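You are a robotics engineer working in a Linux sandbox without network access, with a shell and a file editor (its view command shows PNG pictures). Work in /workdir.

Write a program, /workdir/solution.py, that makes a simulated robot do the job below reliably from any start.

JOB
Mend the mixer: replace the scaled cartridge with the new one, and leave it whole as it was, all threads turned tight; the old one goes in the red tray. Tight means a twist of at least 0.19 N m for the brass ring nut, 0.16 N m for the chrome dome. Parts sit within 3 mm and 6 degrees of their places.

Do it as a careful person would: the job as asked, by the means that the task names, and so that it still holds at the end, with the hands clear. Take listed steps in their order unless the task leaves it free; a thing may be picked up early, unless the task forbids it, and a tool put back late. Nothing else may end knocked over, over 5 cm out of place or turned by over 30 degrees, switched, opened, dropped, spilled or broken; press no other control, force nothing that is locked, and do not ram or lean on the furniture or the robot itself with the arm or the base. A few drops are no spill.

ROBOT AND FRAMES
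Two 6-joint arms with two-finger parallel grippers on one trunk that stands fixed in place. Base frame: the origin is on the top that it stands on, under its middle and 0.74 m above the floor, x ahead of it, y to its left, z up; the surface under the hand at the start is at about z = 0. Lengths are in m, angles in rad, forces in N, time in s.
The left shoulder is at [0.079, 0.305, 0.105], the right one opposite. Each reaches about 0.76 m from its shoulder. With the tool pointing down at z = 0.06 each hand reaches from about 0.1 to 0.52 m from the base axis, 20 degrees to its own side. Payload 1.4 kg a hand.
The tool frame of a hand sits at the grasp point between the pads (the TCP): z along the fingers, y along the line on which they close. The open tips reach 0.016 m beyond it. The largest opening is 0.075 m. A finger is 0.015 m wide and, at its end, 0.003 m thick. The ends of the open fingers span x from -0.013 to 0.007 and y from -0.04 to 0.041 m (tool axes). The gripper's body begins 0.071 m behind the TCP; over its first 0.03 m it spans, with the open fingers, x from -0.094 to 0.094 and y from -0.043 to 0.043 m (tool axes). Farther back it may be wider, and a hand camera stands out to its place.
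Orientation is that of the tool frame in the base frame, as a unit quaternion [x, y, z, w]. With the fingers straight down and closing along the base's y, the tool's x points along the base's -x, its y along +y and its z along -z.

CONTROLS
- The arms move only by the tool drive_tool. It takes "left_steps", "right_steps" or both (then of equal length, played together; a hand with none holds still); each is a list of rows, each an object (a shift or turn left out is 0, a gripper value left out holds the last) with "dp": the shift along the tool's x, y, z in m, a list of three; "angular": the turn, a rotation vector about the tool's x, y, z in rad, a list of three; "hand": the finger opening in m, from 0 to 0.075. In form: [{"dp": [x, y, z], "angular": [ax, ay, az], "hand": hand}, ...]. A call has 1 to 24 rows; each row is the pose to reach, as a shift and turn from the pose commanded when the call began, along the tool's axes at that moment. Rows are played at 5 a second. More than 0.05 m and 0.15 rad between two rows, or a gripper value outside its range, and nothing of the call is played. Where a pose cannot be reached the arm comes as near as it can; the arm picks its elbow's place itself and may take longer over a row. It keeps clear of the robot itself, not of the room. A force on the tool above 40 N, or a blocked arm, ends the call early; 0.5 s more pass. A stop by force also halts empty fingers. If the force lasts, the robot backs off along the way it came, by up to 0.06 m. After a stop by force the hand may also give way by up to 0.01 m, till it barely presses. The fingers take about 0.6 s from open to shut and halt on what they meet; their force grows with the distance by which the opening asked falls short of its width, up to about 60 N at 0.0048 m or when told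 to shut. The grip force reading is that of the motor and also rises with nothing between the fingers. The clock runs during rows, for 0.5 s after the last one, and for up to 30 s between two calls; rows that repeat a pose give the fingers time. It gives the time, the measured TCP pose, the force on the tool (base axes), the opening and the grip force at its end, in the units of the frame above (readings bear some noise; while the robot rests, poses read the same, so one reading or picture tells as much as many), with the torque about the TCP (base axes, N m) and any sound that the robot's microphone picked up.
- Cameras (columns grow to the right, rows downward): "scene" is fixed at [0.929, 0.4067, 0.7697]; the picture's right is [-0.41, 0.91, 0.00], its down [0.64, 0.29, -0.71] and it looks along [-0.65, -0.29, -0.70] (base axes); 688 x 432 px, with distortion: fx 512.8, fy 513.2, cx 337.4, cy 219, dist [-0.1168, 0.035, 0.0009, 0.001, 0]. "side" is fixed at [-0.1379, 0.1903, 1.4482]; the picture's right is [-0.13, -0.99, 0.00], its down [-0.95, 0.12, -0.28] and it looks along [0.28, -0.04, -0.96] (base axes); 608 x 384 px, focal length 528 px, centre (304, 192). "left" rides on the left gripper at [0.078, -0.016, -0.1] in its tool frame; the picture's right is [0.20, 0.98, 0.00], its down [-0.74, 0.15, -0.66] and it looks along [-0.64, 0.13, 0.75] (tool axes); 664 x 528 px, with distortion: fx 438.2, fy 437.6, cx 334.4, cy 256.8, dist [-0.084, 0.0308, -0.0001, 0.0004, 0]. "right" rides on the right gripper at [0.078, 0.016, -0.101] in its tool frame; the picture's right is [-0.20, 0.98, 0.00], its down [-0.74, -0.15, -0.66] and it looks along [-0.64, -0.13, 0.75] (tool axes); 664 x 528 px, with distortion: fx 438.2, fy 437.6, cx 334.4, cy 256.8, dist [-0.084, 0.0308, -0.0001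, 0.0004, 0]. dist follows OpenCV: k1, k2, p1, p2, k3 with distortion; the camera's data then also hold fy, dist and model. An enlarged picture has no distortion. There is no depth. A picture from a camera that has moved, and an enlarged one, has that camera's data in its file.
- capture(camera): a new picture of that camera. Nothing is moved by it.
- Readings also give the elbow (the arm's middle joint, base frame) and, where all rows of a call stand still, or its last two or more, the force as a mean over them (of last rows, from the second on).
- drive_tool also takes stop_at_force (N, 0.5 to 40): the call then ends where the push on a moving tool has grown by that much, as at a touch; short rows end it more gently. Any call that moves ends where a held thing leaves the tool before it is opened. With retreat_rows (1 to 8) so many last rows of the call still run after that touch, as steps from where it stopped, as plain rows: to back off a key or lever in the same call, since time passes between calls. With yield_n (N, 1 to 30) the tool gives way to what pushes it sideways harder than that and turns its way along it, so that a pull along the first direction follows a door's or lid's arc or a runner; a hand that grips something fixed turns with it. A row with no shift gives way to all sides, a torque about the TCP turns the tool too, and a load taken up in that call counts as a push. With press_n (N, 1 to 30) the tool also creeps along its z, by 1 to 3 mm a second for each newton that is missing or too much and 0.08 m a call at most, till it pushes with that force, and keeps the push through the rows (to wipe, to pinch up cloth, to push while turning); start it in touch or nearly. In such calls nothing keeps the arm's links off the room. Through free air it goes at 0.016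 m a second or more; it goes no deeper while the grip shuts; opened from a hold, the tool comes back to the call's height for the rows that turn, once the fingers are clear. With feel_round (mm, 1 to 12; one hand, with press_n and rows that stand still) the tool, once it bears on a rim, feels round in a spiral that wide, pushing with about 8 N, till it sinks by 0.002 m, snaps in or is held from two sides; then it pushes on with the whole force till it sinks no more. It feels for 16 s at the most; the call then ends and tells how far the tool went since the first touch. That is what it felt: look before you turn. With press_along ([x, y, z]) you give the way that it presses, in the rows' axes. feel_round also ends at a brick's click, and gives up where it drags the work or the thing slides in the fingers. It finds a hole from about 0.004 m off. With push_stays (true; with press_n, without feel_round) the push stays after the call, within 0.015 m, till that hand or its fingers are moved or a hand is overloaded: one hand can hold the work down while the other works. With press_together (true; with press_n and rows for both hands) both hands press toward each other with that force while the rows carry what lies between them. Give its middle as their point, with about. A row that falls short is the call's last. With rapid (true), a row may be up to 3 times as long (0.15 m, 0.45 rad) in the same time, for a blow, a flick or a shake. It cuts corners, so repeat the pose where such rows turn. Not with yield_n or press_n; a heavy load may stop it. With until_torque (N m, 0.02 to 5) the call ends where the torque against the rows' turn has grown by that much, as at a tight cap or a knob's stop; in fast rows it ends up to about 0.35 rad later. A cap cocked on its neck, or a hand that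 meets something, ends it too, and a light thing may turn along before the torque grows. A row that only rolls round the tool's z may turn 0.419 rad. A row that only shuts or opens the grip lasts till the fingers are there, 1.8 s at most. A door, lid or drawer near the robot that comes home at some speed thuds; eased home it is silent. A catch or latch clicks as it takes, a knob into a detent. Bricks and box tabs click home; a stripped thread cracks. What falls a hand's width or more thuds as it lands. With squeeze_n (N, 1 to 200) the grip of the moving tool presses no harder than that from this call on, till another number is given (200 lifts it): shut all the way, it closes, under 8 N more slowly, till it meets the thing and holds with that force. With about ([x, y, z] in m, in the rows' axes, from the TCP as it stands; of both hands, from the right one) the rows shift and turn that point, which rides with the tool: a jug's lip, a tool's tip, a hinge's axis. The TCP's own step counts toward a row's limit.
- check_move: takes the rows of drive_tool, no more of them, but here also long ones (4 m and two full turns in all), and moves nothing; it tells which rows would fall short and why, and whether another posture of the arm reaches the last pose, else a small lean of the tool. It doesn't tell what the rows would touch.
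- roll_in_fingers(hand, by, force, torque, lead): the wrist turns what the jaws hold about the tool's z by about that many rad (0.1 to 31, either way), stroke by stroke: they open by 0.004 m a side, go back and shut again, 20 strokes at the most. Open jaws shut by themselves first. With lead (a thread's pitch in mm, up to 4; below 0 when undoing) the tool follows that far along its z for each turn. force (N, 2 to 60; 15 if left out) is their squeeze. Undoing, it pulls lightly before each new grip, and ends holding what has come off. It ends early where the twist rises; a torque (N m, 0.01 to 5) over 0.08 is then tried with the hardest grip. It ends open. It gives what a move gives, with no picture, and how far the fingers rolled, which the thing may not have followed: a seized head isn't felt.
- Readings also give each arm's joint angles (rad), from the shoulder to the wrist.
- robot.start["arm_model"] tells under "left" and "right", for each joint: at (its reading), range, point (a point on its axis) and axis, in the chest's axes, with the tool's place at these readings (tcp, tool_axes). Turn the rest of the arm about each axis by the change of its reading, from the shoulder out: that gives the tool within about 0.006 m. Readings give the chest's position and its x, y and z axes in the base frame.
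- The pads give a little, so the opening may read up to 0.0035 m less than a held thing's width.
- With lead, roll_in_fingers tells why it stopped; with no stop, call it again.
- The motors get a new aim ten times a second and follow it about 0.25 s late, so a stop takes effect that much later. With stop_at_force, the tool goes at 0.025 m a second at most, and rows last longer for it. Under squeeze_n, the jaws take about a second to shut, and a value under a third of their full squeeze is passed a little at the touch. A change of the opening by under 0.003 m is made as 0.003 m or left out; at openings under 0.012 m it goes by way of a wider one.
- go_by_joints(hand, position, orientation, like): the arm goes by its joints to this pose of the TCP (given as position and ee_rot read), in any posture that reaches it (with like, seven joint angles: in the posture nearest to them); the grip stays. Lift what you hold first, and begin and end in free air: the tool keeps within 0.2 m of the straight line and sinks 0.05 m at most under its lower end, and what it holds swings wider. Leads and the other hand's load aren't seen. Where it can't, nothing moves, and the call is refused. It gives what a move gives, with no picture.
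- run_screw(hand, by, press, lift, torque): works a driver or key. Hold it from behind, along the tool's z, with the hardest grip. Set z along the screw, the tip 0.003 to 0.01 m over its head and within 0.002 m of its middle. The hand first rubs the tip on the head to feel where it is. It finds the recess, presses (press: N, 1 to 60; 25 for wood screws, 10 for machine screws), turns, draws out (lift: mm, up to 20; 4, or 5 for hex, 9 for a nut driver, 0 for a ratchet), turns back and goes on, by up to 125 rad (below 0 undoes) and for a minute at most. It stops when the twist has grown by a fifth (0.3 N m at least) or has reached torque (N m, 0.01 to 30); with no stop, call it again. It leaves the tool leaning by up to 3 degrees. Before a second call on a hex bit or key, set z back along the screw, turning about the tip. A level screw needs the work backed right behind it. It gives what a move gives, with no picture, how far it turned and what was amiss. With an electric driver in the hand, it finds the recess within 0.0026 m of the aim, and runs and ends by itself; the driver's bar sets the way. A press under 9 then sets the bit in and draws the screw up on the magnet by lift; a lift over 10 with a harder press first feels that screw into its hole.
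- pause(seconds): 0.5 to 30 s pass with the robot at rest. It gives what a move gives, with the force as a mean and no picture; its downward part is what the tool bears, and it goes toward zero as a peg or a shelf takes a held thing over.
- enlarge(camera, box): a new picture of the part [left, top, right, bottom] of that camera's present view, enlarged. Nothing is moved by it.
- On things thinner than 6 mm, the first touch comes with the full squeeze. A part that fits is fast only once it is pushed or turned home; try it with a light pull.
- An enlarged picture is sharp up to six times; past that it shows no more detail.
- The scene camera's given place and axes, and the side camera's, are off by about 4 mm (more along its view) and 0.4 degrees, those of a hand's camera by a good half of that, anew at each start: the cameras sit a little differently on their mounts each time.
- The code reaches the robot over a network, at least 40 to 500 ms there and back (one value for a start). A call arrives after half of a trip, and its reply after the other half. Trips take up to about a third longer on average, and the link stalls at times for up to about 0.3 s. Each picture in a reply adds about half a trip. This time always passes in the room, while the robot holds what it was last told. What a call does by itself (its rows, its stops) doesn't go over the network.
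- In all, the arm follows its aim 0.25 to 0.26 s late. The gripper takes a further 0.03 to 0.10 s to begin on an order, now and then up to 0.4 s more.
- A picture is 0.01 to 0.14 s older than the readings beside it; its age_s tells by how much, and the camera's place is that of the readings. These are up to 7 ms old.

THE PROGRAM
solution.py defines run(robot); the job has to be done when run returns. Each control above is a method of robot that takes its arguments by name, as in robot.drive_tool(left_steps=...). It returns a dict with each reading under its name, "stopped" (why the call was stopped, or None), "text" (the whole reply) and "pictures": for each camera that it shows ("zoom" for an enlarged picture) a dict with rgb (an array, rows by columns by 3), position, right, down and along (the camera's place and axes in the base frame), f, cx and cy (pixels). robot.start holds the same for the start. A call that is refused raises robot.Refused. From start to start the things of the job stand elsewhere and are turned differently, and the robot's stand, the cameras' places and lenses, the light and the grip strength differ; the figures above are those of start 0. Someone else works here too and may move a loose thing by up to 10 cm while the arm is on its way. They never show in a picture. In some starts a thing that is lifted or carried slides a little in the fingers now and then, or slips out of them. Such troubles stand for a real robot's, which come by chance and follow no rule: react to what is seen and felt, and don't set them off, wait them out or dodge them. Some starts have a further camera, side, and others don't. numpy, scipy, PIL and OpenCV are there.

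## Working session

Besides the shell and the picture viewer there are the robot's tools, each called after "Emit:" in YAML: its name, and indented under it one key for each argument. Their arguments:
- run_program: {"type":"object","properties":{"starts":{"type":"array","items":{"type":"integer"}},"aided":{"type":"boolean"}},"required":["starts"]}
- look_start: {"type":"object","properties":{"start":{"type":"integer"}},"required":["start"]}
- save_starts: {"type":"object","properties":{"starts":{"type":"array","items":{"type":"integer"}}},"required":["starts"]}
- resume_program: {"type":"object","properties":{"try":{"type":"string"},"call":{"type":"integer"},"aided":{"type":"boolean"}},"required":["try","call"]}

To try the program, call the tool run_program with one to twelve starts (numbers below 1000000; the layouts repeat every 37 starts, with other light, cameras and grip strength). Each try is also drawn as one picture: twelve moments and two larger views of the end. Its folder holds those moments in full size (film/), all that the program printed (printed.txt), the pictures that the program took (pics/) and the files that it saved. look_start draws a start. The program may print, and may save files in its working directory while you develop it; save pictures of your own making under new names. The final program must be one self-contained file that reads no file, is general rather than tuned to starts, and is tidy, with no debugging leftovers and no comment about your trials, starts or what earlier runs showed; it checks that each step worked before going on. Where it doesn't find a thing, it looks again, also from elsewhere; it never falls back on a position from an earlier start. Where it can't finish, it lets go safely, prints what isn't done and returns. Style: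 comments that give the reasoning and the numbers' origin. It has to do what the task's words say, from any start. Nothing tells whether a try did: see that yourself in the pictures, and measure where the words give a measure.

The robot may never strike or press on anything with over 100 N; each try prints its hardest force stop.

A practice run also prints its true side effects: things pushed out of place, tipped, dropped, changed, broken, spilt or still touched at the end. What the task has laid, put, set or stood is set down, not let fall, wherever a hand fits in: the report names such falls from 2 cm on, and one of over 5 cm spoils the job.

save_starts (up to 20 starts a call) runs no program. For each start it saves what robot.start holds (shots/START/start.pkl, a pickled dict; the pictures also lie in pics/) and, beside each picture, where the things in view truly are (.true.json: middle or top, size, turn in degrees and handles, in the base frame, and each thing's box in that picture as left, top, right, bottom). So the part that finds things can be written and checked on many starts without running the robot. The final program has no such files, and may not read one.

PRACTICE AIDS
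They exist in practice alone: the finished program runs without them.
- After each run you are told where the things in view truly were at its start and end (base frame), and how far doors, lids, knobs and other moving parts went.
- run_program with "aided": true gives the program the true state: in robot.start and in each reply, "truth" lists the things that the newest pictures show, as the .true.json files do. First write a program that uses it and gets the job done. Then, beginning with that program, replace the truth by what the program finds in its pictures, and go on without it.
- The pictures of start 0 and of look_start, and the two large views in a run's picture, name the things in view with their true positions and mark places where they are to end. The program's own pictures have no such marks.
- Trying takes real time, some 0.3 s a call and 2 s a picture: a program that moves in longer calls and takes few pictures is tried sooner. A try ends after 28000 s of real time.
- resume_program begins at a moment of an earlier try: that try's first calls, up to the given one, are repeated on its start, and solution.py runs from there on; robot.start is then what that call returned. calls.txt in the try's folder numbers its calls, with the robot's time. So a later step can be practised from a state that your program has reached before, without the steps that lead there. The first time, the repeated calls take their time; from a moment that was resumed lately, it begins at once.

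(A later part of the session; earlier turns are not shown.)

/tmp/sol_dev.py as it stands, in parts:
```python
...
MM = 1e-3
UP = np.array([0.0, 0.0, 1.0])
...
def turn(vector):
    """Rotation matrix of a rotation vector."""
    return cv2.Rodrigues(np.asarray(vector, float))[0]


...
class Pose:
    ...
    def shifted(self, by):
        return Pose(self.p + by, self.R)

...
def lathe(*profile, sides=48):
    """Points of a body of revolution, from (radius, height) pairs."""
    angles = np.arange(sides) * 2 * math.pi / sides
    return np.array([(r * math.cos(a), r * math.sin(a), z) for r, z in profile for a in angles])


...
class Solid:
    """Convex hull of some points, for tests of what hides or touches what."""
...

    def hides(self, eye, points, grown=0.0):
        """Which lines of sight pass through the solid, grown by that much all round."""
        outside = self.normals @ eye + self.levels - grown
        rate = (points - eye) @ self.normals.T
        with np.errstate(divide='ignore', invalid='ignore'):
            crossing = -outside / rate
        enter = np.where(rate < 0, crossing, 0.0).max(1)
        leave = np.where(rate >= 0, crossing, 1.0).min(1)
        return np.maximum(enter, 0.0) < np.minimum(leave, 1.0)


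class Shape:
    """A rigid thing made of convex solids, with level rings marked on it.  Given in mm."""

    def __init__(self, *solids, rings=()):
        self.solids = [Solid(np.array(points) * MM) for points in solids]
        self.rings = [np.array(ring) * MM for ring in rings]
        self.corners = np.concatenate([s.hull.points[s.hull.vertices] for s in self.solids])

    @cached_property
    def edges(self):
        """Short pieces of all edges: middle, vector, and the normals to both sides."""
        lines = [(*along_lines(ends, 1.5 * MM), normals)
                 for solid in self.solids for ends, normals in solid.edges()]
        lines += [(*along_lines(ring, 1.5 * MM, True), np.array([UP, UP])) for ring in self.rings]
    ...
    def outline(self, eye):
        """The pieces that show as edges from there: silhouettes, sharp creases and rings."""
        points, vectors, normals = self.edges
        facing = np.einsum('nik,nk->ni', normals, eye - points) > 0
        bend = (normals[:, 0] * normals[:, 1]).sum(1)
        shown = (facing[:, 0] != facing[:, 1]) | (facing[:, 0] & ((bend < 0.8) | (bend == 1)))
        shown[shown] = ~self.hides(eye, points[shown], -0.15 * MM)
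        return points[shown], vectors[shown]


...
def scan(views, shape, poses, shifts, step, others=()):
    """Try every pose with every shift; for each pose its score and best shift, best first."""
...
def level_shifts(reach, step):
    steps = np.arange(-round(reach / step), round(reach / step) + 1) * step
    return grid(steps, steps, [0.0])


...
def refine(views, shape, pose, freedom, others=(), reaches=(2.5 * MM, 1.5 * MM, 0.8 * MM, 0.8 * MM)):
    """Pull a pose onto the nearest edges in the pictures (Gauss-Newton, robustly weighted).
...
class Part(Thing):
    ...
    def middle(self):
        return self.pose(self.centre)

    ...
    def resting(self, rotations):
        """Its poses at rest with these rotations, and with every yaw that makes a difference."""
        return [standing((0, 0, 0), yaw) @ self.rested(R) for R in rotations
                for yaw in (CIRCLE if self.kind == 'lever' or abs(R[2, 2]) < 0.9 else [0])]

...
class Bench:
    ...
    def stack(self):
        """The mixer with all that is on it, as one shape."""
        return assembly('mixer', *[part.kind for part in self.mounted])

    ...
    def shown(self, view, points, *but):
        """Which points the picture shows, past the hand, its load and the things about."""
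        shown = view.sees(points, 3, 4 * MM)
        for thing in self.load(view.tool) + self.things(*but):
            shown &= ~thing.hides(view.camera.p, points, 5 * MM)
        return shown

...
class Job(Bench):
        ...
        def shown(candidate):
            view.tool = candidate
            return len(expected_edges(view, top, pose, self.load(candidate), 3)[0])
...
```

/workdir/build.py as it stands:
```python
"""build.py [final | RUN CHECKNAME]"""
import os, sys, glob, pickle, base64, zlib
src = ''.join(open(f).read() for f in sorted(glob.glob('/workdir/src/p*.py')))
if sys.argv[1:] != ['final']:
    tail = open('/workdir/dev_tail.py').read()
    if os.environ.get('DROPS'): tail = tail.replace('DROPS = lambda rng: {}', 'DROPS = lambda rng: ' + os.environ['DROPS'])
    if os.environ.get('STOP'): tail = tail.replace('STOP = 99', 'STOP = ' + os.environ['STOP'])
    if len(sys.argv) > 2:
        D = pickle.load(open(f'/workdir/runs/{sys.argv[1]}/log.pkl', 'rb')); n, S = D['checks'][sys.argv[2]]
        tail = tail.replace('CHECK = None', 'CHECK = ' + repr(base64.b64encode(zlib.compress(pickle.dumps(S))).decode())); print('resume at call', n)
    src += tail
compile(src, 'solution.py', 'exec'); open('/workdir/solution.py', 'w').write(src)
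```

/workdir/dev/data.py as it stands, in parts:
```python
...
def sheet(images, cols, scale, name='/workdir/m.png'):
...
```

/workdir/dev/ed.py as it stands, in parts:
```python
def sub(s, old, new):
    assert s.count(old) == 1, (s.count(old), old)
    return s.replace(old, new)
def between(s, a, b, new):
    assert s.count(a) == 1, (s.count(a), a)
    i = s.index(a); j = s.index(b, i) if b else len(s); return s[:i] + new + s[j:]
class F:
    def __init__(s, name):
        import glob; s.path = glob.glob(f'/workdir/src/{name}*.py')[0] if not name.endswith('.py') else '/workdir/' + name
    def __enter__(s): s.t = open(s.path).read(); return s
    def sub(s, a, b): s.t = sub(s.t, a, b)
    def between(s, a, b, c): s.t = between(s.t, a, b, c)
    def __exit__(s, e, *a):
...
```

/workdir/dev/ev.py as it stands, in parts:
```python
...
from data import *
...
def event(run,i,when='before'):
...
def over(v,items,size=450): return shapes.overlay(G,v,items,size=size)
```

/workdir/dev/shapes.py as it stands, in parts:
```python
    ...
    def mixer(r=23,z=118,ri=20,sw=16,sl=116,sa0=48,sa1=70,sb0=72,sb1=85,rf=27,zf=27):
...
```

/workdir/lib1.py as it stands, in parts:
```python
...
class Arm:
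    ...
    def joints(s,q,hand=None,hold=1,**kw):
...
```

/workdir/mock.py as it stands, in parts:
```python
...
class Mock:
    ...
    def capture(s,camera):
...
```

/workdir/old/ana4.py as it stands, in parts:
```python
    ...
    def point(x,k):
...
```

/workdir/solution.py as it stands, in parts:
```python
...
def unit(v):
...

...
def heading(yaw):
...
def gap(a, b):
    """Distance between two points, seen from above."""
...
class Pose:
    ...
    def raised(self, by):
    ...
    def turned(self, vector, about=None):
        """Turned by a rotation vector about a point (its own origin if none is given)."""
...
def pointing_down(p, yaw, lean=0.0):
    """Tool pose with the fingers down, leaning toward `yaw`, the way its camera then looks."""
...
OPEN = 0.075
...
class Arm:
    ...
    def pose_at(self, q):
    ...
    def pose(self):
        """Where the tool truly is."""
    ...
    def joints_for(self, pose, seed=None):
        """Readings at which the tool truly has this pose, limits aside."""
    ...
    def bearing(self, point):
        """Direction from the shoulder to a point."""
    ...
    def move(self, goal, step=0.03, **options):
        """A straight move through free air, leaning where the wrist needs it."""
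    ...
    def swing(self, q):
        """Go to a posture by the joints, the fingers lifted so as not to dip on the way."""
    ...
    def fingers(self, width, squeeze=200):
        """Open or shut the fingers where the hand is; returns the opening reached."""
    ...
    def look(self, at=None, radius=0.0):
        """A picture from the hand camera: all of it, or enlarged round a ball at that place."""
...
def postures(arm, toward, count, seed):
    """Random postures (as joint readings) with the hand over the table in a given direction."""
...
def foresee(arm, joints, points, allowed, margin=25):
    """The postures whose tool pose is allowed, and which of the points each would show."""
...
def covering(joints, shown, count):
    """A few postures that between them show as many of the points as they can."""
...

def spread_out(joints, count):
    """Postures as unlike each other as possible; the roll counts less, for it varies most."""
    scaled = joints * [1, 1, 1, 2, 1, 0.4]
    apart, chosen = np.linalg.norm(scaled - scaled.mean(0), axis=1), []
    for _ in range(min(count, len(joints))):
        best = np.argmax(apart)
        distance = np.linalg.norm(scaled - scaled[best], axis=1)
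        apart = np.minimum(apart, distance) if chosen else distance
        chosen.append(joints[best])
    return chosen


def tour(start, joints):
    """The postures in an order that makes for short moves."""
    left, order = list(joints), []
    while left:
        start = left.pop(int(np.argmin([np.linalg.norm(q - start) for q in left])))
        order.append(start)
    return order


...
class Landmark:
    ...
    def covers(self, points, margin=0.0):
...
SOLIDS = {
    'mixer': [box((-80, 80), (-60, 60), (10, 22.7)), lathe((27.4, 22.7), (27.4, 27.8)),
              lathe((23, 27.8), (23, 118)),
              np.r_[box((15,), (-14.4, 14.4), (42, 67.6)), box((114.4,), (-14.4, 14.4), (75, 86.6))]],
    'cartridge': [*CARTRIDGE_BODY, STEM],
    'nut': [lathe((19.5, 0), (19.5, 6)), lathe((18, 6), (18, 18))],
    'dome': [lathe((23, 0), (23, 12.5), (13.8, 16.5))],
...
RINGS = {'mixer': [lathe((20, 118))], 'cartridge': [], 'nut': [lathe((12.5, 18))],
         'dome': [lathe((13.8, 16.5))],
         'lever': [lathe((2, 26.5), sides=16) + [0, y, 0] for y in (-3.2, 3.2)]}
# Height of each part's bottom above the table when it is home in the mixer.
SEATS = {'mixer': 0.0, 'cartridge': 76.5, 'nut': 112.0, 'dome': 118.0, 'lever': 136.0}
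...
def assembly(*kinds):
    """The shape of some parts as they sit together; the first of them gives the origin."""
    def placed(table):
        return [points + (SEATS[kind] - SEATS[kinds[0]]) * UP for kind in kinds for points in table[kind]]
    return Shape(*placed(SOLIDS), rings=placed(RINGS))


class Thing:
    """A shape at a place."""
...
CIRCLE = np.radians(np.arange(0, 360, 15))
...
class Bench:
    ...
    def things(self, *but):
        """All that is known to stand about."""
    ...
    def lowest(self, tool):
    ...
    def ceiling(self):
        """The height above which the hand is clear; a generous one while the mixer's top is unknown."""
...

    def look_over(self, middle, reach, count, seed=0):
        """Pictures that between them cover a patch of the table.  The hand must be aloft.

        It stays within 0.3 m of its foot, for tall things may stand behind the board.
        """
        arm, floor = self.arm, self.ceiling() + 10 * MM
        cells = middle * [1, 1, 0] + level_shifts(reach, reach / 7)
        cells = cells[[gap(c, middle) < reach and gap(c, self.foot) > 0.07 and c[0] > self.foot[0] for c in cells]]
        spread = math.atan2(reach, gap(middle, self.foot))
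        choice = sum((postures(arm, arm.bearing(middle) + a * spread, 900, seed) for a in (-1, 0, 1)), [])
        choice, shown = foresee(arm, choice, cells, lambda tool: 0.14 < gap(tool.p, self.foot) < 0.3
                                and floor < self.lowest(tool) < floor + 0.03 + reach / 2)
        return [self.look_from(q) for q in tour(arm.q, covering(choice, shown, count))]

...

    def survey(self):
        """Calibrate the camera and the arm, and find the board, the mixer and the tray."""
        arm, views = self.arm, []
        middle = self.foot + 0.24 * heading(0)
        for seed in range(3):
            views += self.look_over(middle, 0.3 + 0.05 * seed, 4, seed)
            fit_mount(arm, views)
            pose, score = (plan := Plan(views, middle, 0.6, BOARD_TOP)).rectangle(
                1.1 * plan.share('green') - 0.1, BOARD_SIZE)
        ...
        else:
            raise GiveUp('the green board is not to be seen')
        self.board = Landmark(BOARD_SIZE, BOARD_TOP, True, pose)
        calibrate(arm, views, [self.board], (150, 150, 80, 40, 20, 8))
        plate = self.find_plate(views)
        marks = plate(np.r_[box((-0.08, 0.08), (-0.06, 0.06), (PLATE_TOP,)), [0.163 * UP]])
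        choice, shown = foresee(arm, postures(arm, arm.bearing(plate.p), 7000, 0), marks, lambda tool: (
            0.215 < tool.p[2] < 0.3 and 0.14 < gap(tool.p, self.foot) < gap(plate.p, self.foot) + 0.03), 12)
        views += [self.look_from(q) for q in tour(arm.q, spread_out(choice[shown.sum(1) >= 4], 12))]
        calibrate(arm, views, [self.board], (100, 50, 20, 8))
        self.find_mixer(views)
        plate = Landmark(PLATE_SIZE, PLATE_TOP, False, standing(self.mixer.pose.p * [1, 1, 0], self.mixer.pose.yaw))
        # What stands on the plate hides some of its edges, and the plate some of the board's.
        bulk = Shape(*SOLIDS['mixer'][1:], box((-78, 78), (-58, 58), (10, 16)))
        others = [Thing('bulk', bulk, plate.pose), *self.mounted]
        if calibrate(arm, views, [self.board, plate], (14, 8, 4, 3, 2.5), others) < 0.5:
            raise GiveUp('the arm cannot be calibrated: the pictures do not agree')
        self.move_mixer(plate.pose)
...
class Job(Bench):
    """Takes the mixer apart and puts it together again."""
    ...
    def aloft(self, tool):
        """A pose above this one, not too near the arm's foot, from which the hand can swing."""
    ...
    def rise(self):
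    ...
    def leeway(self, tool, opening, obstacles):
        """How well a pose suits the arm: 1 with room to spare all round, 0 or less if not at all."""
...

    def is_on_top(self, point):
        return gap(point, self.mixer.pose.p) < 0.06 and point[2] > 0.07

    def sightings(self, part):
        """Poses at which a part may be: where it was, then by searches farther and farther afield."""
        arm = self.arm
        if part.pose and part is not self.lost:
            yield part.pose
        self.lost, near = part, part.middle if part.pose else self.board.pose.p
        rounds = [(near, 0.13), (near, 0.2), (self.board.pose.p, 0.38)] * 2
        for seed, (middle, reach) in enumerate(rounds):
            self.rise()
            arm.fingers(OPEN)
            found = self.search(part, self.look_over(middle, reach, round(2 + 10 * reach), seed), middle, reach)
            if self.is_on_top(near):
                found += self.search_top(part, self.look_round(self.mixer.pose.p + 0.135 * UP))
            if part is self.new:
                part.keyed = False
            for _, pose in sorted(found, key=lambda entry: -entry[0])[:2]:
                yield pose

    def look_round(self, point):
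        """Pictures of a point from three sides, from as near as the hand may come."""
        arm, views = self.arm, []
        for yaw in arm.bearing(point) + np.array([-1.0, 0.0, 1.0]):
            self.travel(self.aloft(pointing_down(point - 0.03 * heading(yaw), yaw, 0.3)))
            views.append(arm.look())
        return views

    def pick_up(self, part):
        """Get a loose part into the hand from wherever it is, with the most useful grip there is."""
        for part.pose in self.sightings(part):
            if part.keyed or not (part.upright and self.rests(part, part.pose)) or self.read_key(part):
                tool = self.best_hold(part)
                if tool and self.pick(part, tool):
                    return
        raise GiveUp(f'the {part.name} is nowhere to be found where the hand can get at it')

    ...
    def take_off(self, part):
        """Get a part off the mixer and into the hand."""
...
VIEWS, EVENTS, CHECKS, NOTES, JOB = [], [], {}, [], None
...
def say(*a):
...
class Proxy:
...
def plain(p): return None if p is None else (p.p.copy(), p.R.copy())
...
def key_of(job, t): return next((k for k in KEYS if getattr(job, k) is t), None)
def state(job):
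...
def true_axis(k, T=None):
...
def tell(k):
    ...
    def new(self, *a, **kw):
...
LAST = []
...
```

View /workdir/m.png

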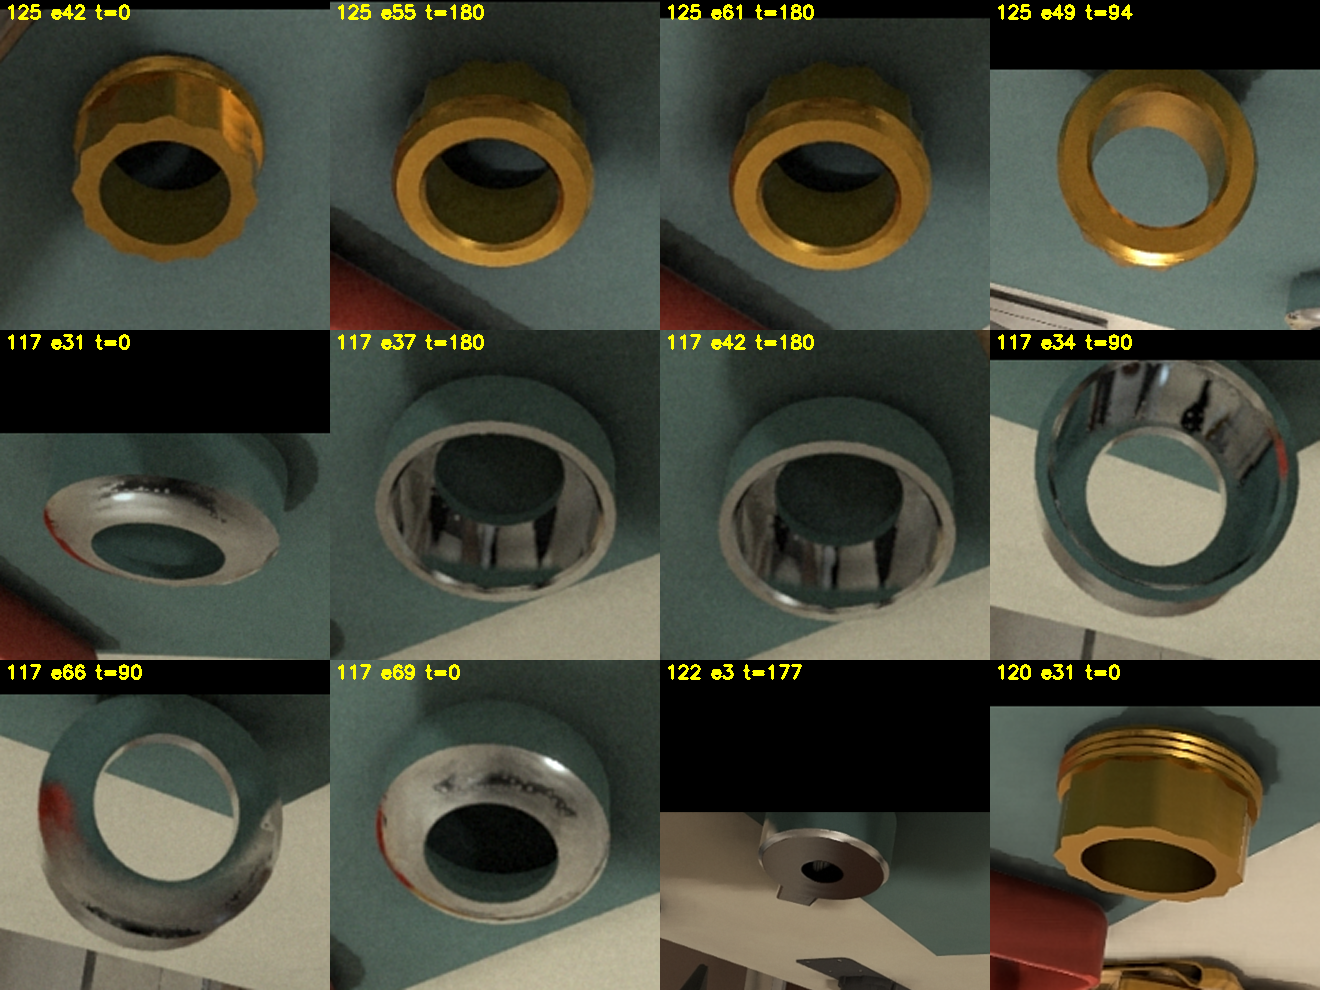

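```bash
cd /workdir && mkdir -p old/src_036 && cp src/*.py dev_tail.py old/src_036/ && cd dev && cat > e1.py <<'E'
from ed import *
with F('p1') as f:
    f.between('    def hides(self, eye, points, grown=0.0):\n        """Which lines', 'class Shape', '''    def span(self, eye, points, grown=0.0):
        """Where each line of sight enters and leaves the solid, grown by that much all round."""
        outside = self.normals @ eye + self.levels - grown
        rate = (points - eye) @ self.normals.T
        with np.errstate(divide='ignore', invalid='ignore'):
            crossing = -outside / rate
        return (np.where(rate < 0, crossing, 0.0).max(1, initial=0.0),
                np.where(rate >= 0, crossing, 1.0).min(1, initial=1.0))

    def hides(self, eye, points, grown=0.0):
        return np.less(*self.span(eye, points, grown))


''')
    f.sub('''    """A rigid thing made of convex solids, with level rings marked on it.  Given in mm."""

    def __init__(self, *solids, rings=()):
        self.solids = [Solid(np.array(points) * MM) for points in solids]
''', '''    """A rigid thing made of convex solids, with rings marked on it and maybe a bore.  Given in mm."""

    def __init__(self, *solids, rings=(), bore=None):
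        self.solids = [Solid(np.array(points) * MM) for points in solids]
        self.bore = None if bore is None else Solid(bore * MM)
''')
    f.sub('''        shown = (facing[:, 0] != facing[:, 1]) | (facing[:, 0] & ((bend < 0.8) | (bend == 1)))
        shown[shown] = ~self.hides(eye, points[shown], -0.15 * MM)
        return points[shown], vectors[shown]
''', '''        shown = (facing[:, 0] != facing[:, 1]) | (facing[:, 0] & (bend < 0.8)) | (bend == 1)
        points, vectors = points[shown], vectors[shown]
        enter, leave = np.stack([solid.span(eye, points, -0.15 * MM) for solid in self.solids], 1)
        hidden = enter < leave
        if self.bore:
            hollow = self.bore.span(eye, points, 0.15 * MM)
            hidden &= (enter < hollow[0]) | (leave > hollow[1])
        return points[~hidden.any(0)], vectors[~hidden.any(0)]
''')
E
python e1.py && cat > d25.py <<'E'
from ev import *
from scipy.optimize import minimize
def nut(r0=18.3,c=0.8,rf=19.5,zf=6,r=17.4,z=18,rh=12.5,rb=13.2):
    return Shape(lathe((r0,0),(rf,c),(rf,zf)),lathe((r,zf),(r,z)),rings=[lathe((rh,z)),lathe((rb,0))],bore=lathe((rb,-1),(rh,z+1)))
def dome(r=23,z1=12.5,rh=13.8,z3=16.5,ri=20.5,zi=11):
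    return Shape(lathe((r,0),(r,z1),(rh,z3)),rings=[lathe((rh,z3)),lathe((ri,0))],bore=lathe((ri,-1),(ri,zi),(rh,z3+0.1)))
tiles=[]
def fitit(run,i,shape,R,n=1):
    job,V,e=event(run,i,'after'); v=V[0]; part=getattr(job,e['part']); mid=part.middle.copy(); part.shape=shape
    t=e['truth'][e['part']]; m=e['truth'].get('mixer')
    poses=[p.shifted(mid*[1,1,0]+0.011*UP) for p in part.resting(R)]
    best=[]
    for s,p in scan([v],shape,poses,level_shifts(24*MM,1.5*MM),1.5*MM)[:3]:
        p,sh=refine([v],shape,p,np.diag([3*MM,3*MM,1*MM,.03,.03,.03]));best.append((sh,p))
    sh,p=max(best,key=lambda e:e[0]); print(run,i,round(sh,2),np.degrees(p.tilt).round())
    tiles.append(over(v,[(shape,p,[])],330))
I=[np.eye(3)];U=[turn([0,np.pi,0])];S=[turn([0,np.pi/2,0])]
if __name__=='__main__':
    N,D=nut(),dome()
    for i,R in ((42,I),(55,U),(61,U),(49,S)): fitit('036_start125',i,N,R)
    for i,R in ((37,U),(42,U),(34,S),(66,S),(69,I),(31,I)): fitit('036_start117',i,D,R)
    fitit('036_start120',31,N,I); fitit('036_start125',52,N,S)
    sheet(tiles,4,1)
E
python d25.py
```

```text
036_start125 42 0.68 1.0
036_start125 55 0.53 178.0
036_start125 61 0.46 177.0
036_start125 49 0.63 96.0
036_start117 37 0.64 178.0
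036_start117 42 0.65 178.0
036_start117 34 0.61 90.0
036_start117 66 0.68 90.0
036_start117 69 0.59 1.0
036_start117 31 0.64 1.0
036_start120 31 0.67 1.0
036_start125 52 0.61 93.0
```

View /workdir/m.png

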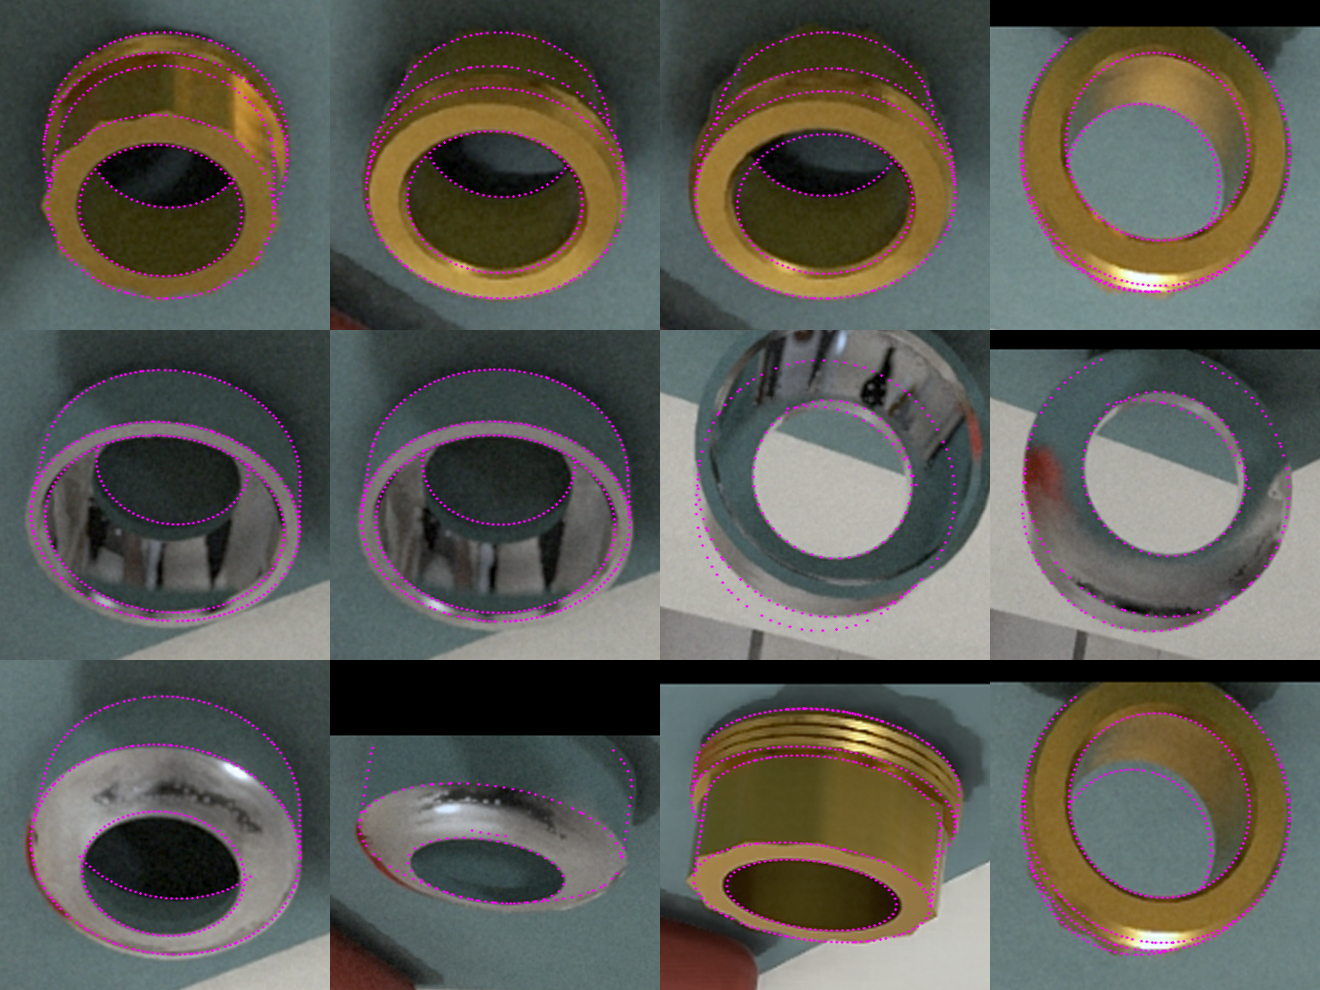

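```bash
cd /workdir/dev && cat > e2.py <<'E'
from ed import *
with F('p4') as f:
    f.sub("'nut': [lathe((19.5, 0), (19.5, 6)), lathe((18, 6), (18, 18))],", "'nut': [lathe((18.3, 0), (19.5, 0.8), (19.5, 6)), lathe((17.6, 6), (17.6, 18))],")
    f.between("RINGS = ", "# Height of each", '''RINGS = {'mixer': [lathe((20, 118))], 'cartridge': [], 'nut': [lathe((13.2, 0)), lathe((12.5, 18))],
         'dome': [lathe((20.5, 0)), lathe((13.8, 16.5))],
         'lever': [lathe((6.5, 0)), *[lathe((2, 26.5), sides=16) + [0, y, 0] for y in (-3.2, 3.2)]]}
BORES = {'nut': lathe((13.2, -1), (12.5, 19)), 'dome': lathe((20.5, -1), (20.5, 11), (13.8, 16.6))}
''')
    f.sub("return Shape(*placed(SOLIDS), rings=placed(RINGS))", "return Shape(*placed(SOLIDS), rings=placed(RINGS), bore=BORES.get(kinds[0]))")
with F('p5') as f:
    f.between("    def look_over(self", "    def survey", '''    def outlooks(self, middle, reach, points, seed):
        """Postures aloft from which to look toward a place, and which of the points each shows.

        The hand stays within 0.3 m of its foot, for tall things may stand behind the board.
        """
        arm, floor = self.arm, self.ceiling() + 10 * MM
        spread = math.atan2(reach, gap(middle, self.foot))
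        choice = sum((postures(arm, arm.bearing(middle) + a * spread, 900, seed) for a in (-1, 0, 1)), [])
        return foresee(arm, choice, points, lambda tool: 0.14 < gap(tool.p, self.foot) < 0.3
                       and floor < self.lowest(tool) < floor + 0.03 + reach / 2)

    def look_over(self, middle, reach, count, seed=0):
        """Pictures that between them cover a patch of the table.  The hand must be aloft."""
        cells = middle * [1, 1, 0] + level_shifts(reach, reach / 7)
        cells = cells[[gap(c, middle) < reach and gap(c, self.foot) > 0.07 and c[0] > self.foot[0] for c in cells]]
        chosen = covering(*self.outlooks(middle, reach, cells, seed), count)
        return [self.look_from(q) for q in tour(self.arm.q, chosen)]

    def look_round(self, point, radius, seed=0):
        """Enlarged pictures of a place, from three sides as unlike as may be.  The hand must be aloft."""
        marks = point + 0.6 * radius * np.array([heading(yaw) for yaw in CIRCLE[::3]])
        choice, shown = self.outlooks(point, 0.1, marks, seed)
        eyes = np.array([(self.arm.pose_at(q) @ self.arm.mount).p for q in choice]).reshape(-1, 3)
        if not self.is_on_top(point):
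            stack = Thing('stack', self.stack(), self.mixer.pose)
            shown &= ~np.array([stack.hides(eye, marks) for eye in eyes], bool).reshape(shown.shape)
        good = shown.sum(1) >= max(shown.sum(1).max(initial=0) - 1, 1)
        chosen = spread_out(choice[good], unit(eyes[good] - point), 3)
        return [self.look_from(q, point, radius) for q in tour(self.arm.q, chosen)]

    def look_from(self, q, at=None, radius=0.0):
        self.arm.swing(q)
        return self.arm.look(at, radius)

    def is_on_top(self, point):
        return gap(point, self.mixer.pose.p) < 0.06 and point[2] > 0.07

''')
    f.sub("        views += [self.look_from(q) for q in tour(arm.q, spread_out(choice[shown.sum(1) >= 4], 12))]\n",
          "        # The postures should differ in every joint; the roll counts less, for it varies most.\n        choice = choice[shown.sum(1) >= 4]\n        views += [self.look_from(q) for q in tour(arm.q, spread_out(choice, choice * [1, 1, 1, 2, 1, 0.4], 12))]\n")
with F('p2') as f:
    f.between("def spread_out", "def tour", '''def spread_out(joints, traits, count):
    """Postures whose traits are as unlike each other as possible."""
    apart, chosen = np.linalg.norm(traits - traits.sum(0) / max(len(traits), 1), axis=1), []
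    for _ in range(min(count, len(joints))):
        best = np.argmax(apart)
        distance = np.linalg.norm(traits - traits[best], axis=1)
        apart = np.minimum(apart, distance) if chosen else distance
        chosen.append(joints[best])
    return chosen


''')
with F('p6') as f:
    f.between("    def is_on_top", "    def sightings", "")
    f.between("    def look_round", "    def pick_up", "")
E
python e2.py && cat > toss_tail.py <<'E'

def to_mine(job, c):
    m = true_axis('mixer'); rot = turn((job.mixer.pose.yaw - math.radians(m[1])) * UP)
    return job.mixer.pose.p * [1, 1, 0] + rot @ (np.array(c) - m[0] * [1, 1, 0])
def toss_mend(job):
    arm = job.arm
    rng = np.random.default_rng(int(abs(P.start['left_position'][0] * 1e4 + P.start['left_position'][1] * 1e7)))
    arm.move(arm.pose.raised(15 * MM)); arm.move(arm.pose.raised(0.25 - arm.pose.p[2])); job.survey()
    nsurvey = len(VIEWS); job.new.keyed = True
    for part in (job.lever, job.dome, job.nut, job.old, job.new):
        k = key_of(job, part)
        try:
            job.take_off(part) if part in job.mounted else job.pick_up(part)
            mode = rng.uniform()
            if part is job.lever and mode < 0.6:
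                arm.move(arm.pose.raised(rng.uniform(0.0, 0.015))); arm.fingers(0, 1); arm.fingers(0, 1); say('  limp', tell(k), arm.width)
            elif part is not job.lever and part is not job.new and mode < 0.2:
                arm.move(arm.pose.shifted([rng.uniform(-.012, .012), rng.uniform(-.012, .012), 0.005]))
            else:
                job.rise()
                for _ in range(200):
                    b = arm.bearing(job.mixer.pose.p) + rng.choice([-1, -1, 1]) * rng.uniform(0.3, 0.7); r = rng.uniform(0.24, 0.33)
                    tool = pointing_down(job.foot + r * heading(b) + rng.uniform(0.13, 0.2) * UP, b, rng.uniform(0.5, 1.5))
                    tool = tool.turned(rng.uniform(-1.8, 1.8) * tool.R[:, 2] * (k == 'lever' or rng.uniform() < 0.7))
                    if job.leeway(tool, 0.075, job.things()) > 0.3 and job.lowest(tool) > 0.06 and job.board.covers(tool.p[None], -0.03)[0]: break
                q = arm.joints_for(job.aloft(tool)); arm.swing(q); arm.move(tool)
            arm.fingers(min(OPEN, arm.width + 0.012))
        except (Mishap, GiveUp) as e:
            say('  mishap', LAST[-1:], e)
            if not job.held: continue
        near = arm.pose.p; part.pose = None; job.held = None; job.lost = part
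        try:
            arm.move(arm.pose.raised(0.03)); job.rise(); arm.fingers(OPEN)
            over = job.look_over(near, 0.2, 4)
            P.capture(camera='scene')
            t = P.truth[k]; c = to_mine(job, t['centre']); say('== tossed', k, tell(k), t['centre'])
            if c[2] < -0.05: continue
            place = c + rng.uniform(-0.008, 0.008, 3)
            close = job.look_round(place, 0.085 if k == 'lever' else 0.055)
            EVENTS.append(dict(name='toss', part=k, before=state(job), after=state(job), views=[v.index for v in over + close], tools=[plain(v.tool) for v in over + close], nover=len(over), nsurvey=nsurvey,
                               truth=dict(P.truth), near=near, centre=c, place=place, call=P.n))
            if k in ('lever', 'old') and job.is_on_top(c): break
        except Mishap as e:
            say('  mishap2', LAST[-1:]); break
Job.mend = toss_mend
E
cd .. && python build.py && cat dev/toss_tail.py >> solution.py && python -c "import ast;ast.parse(open('solution.py').read())"
```

```text
(no output)
```

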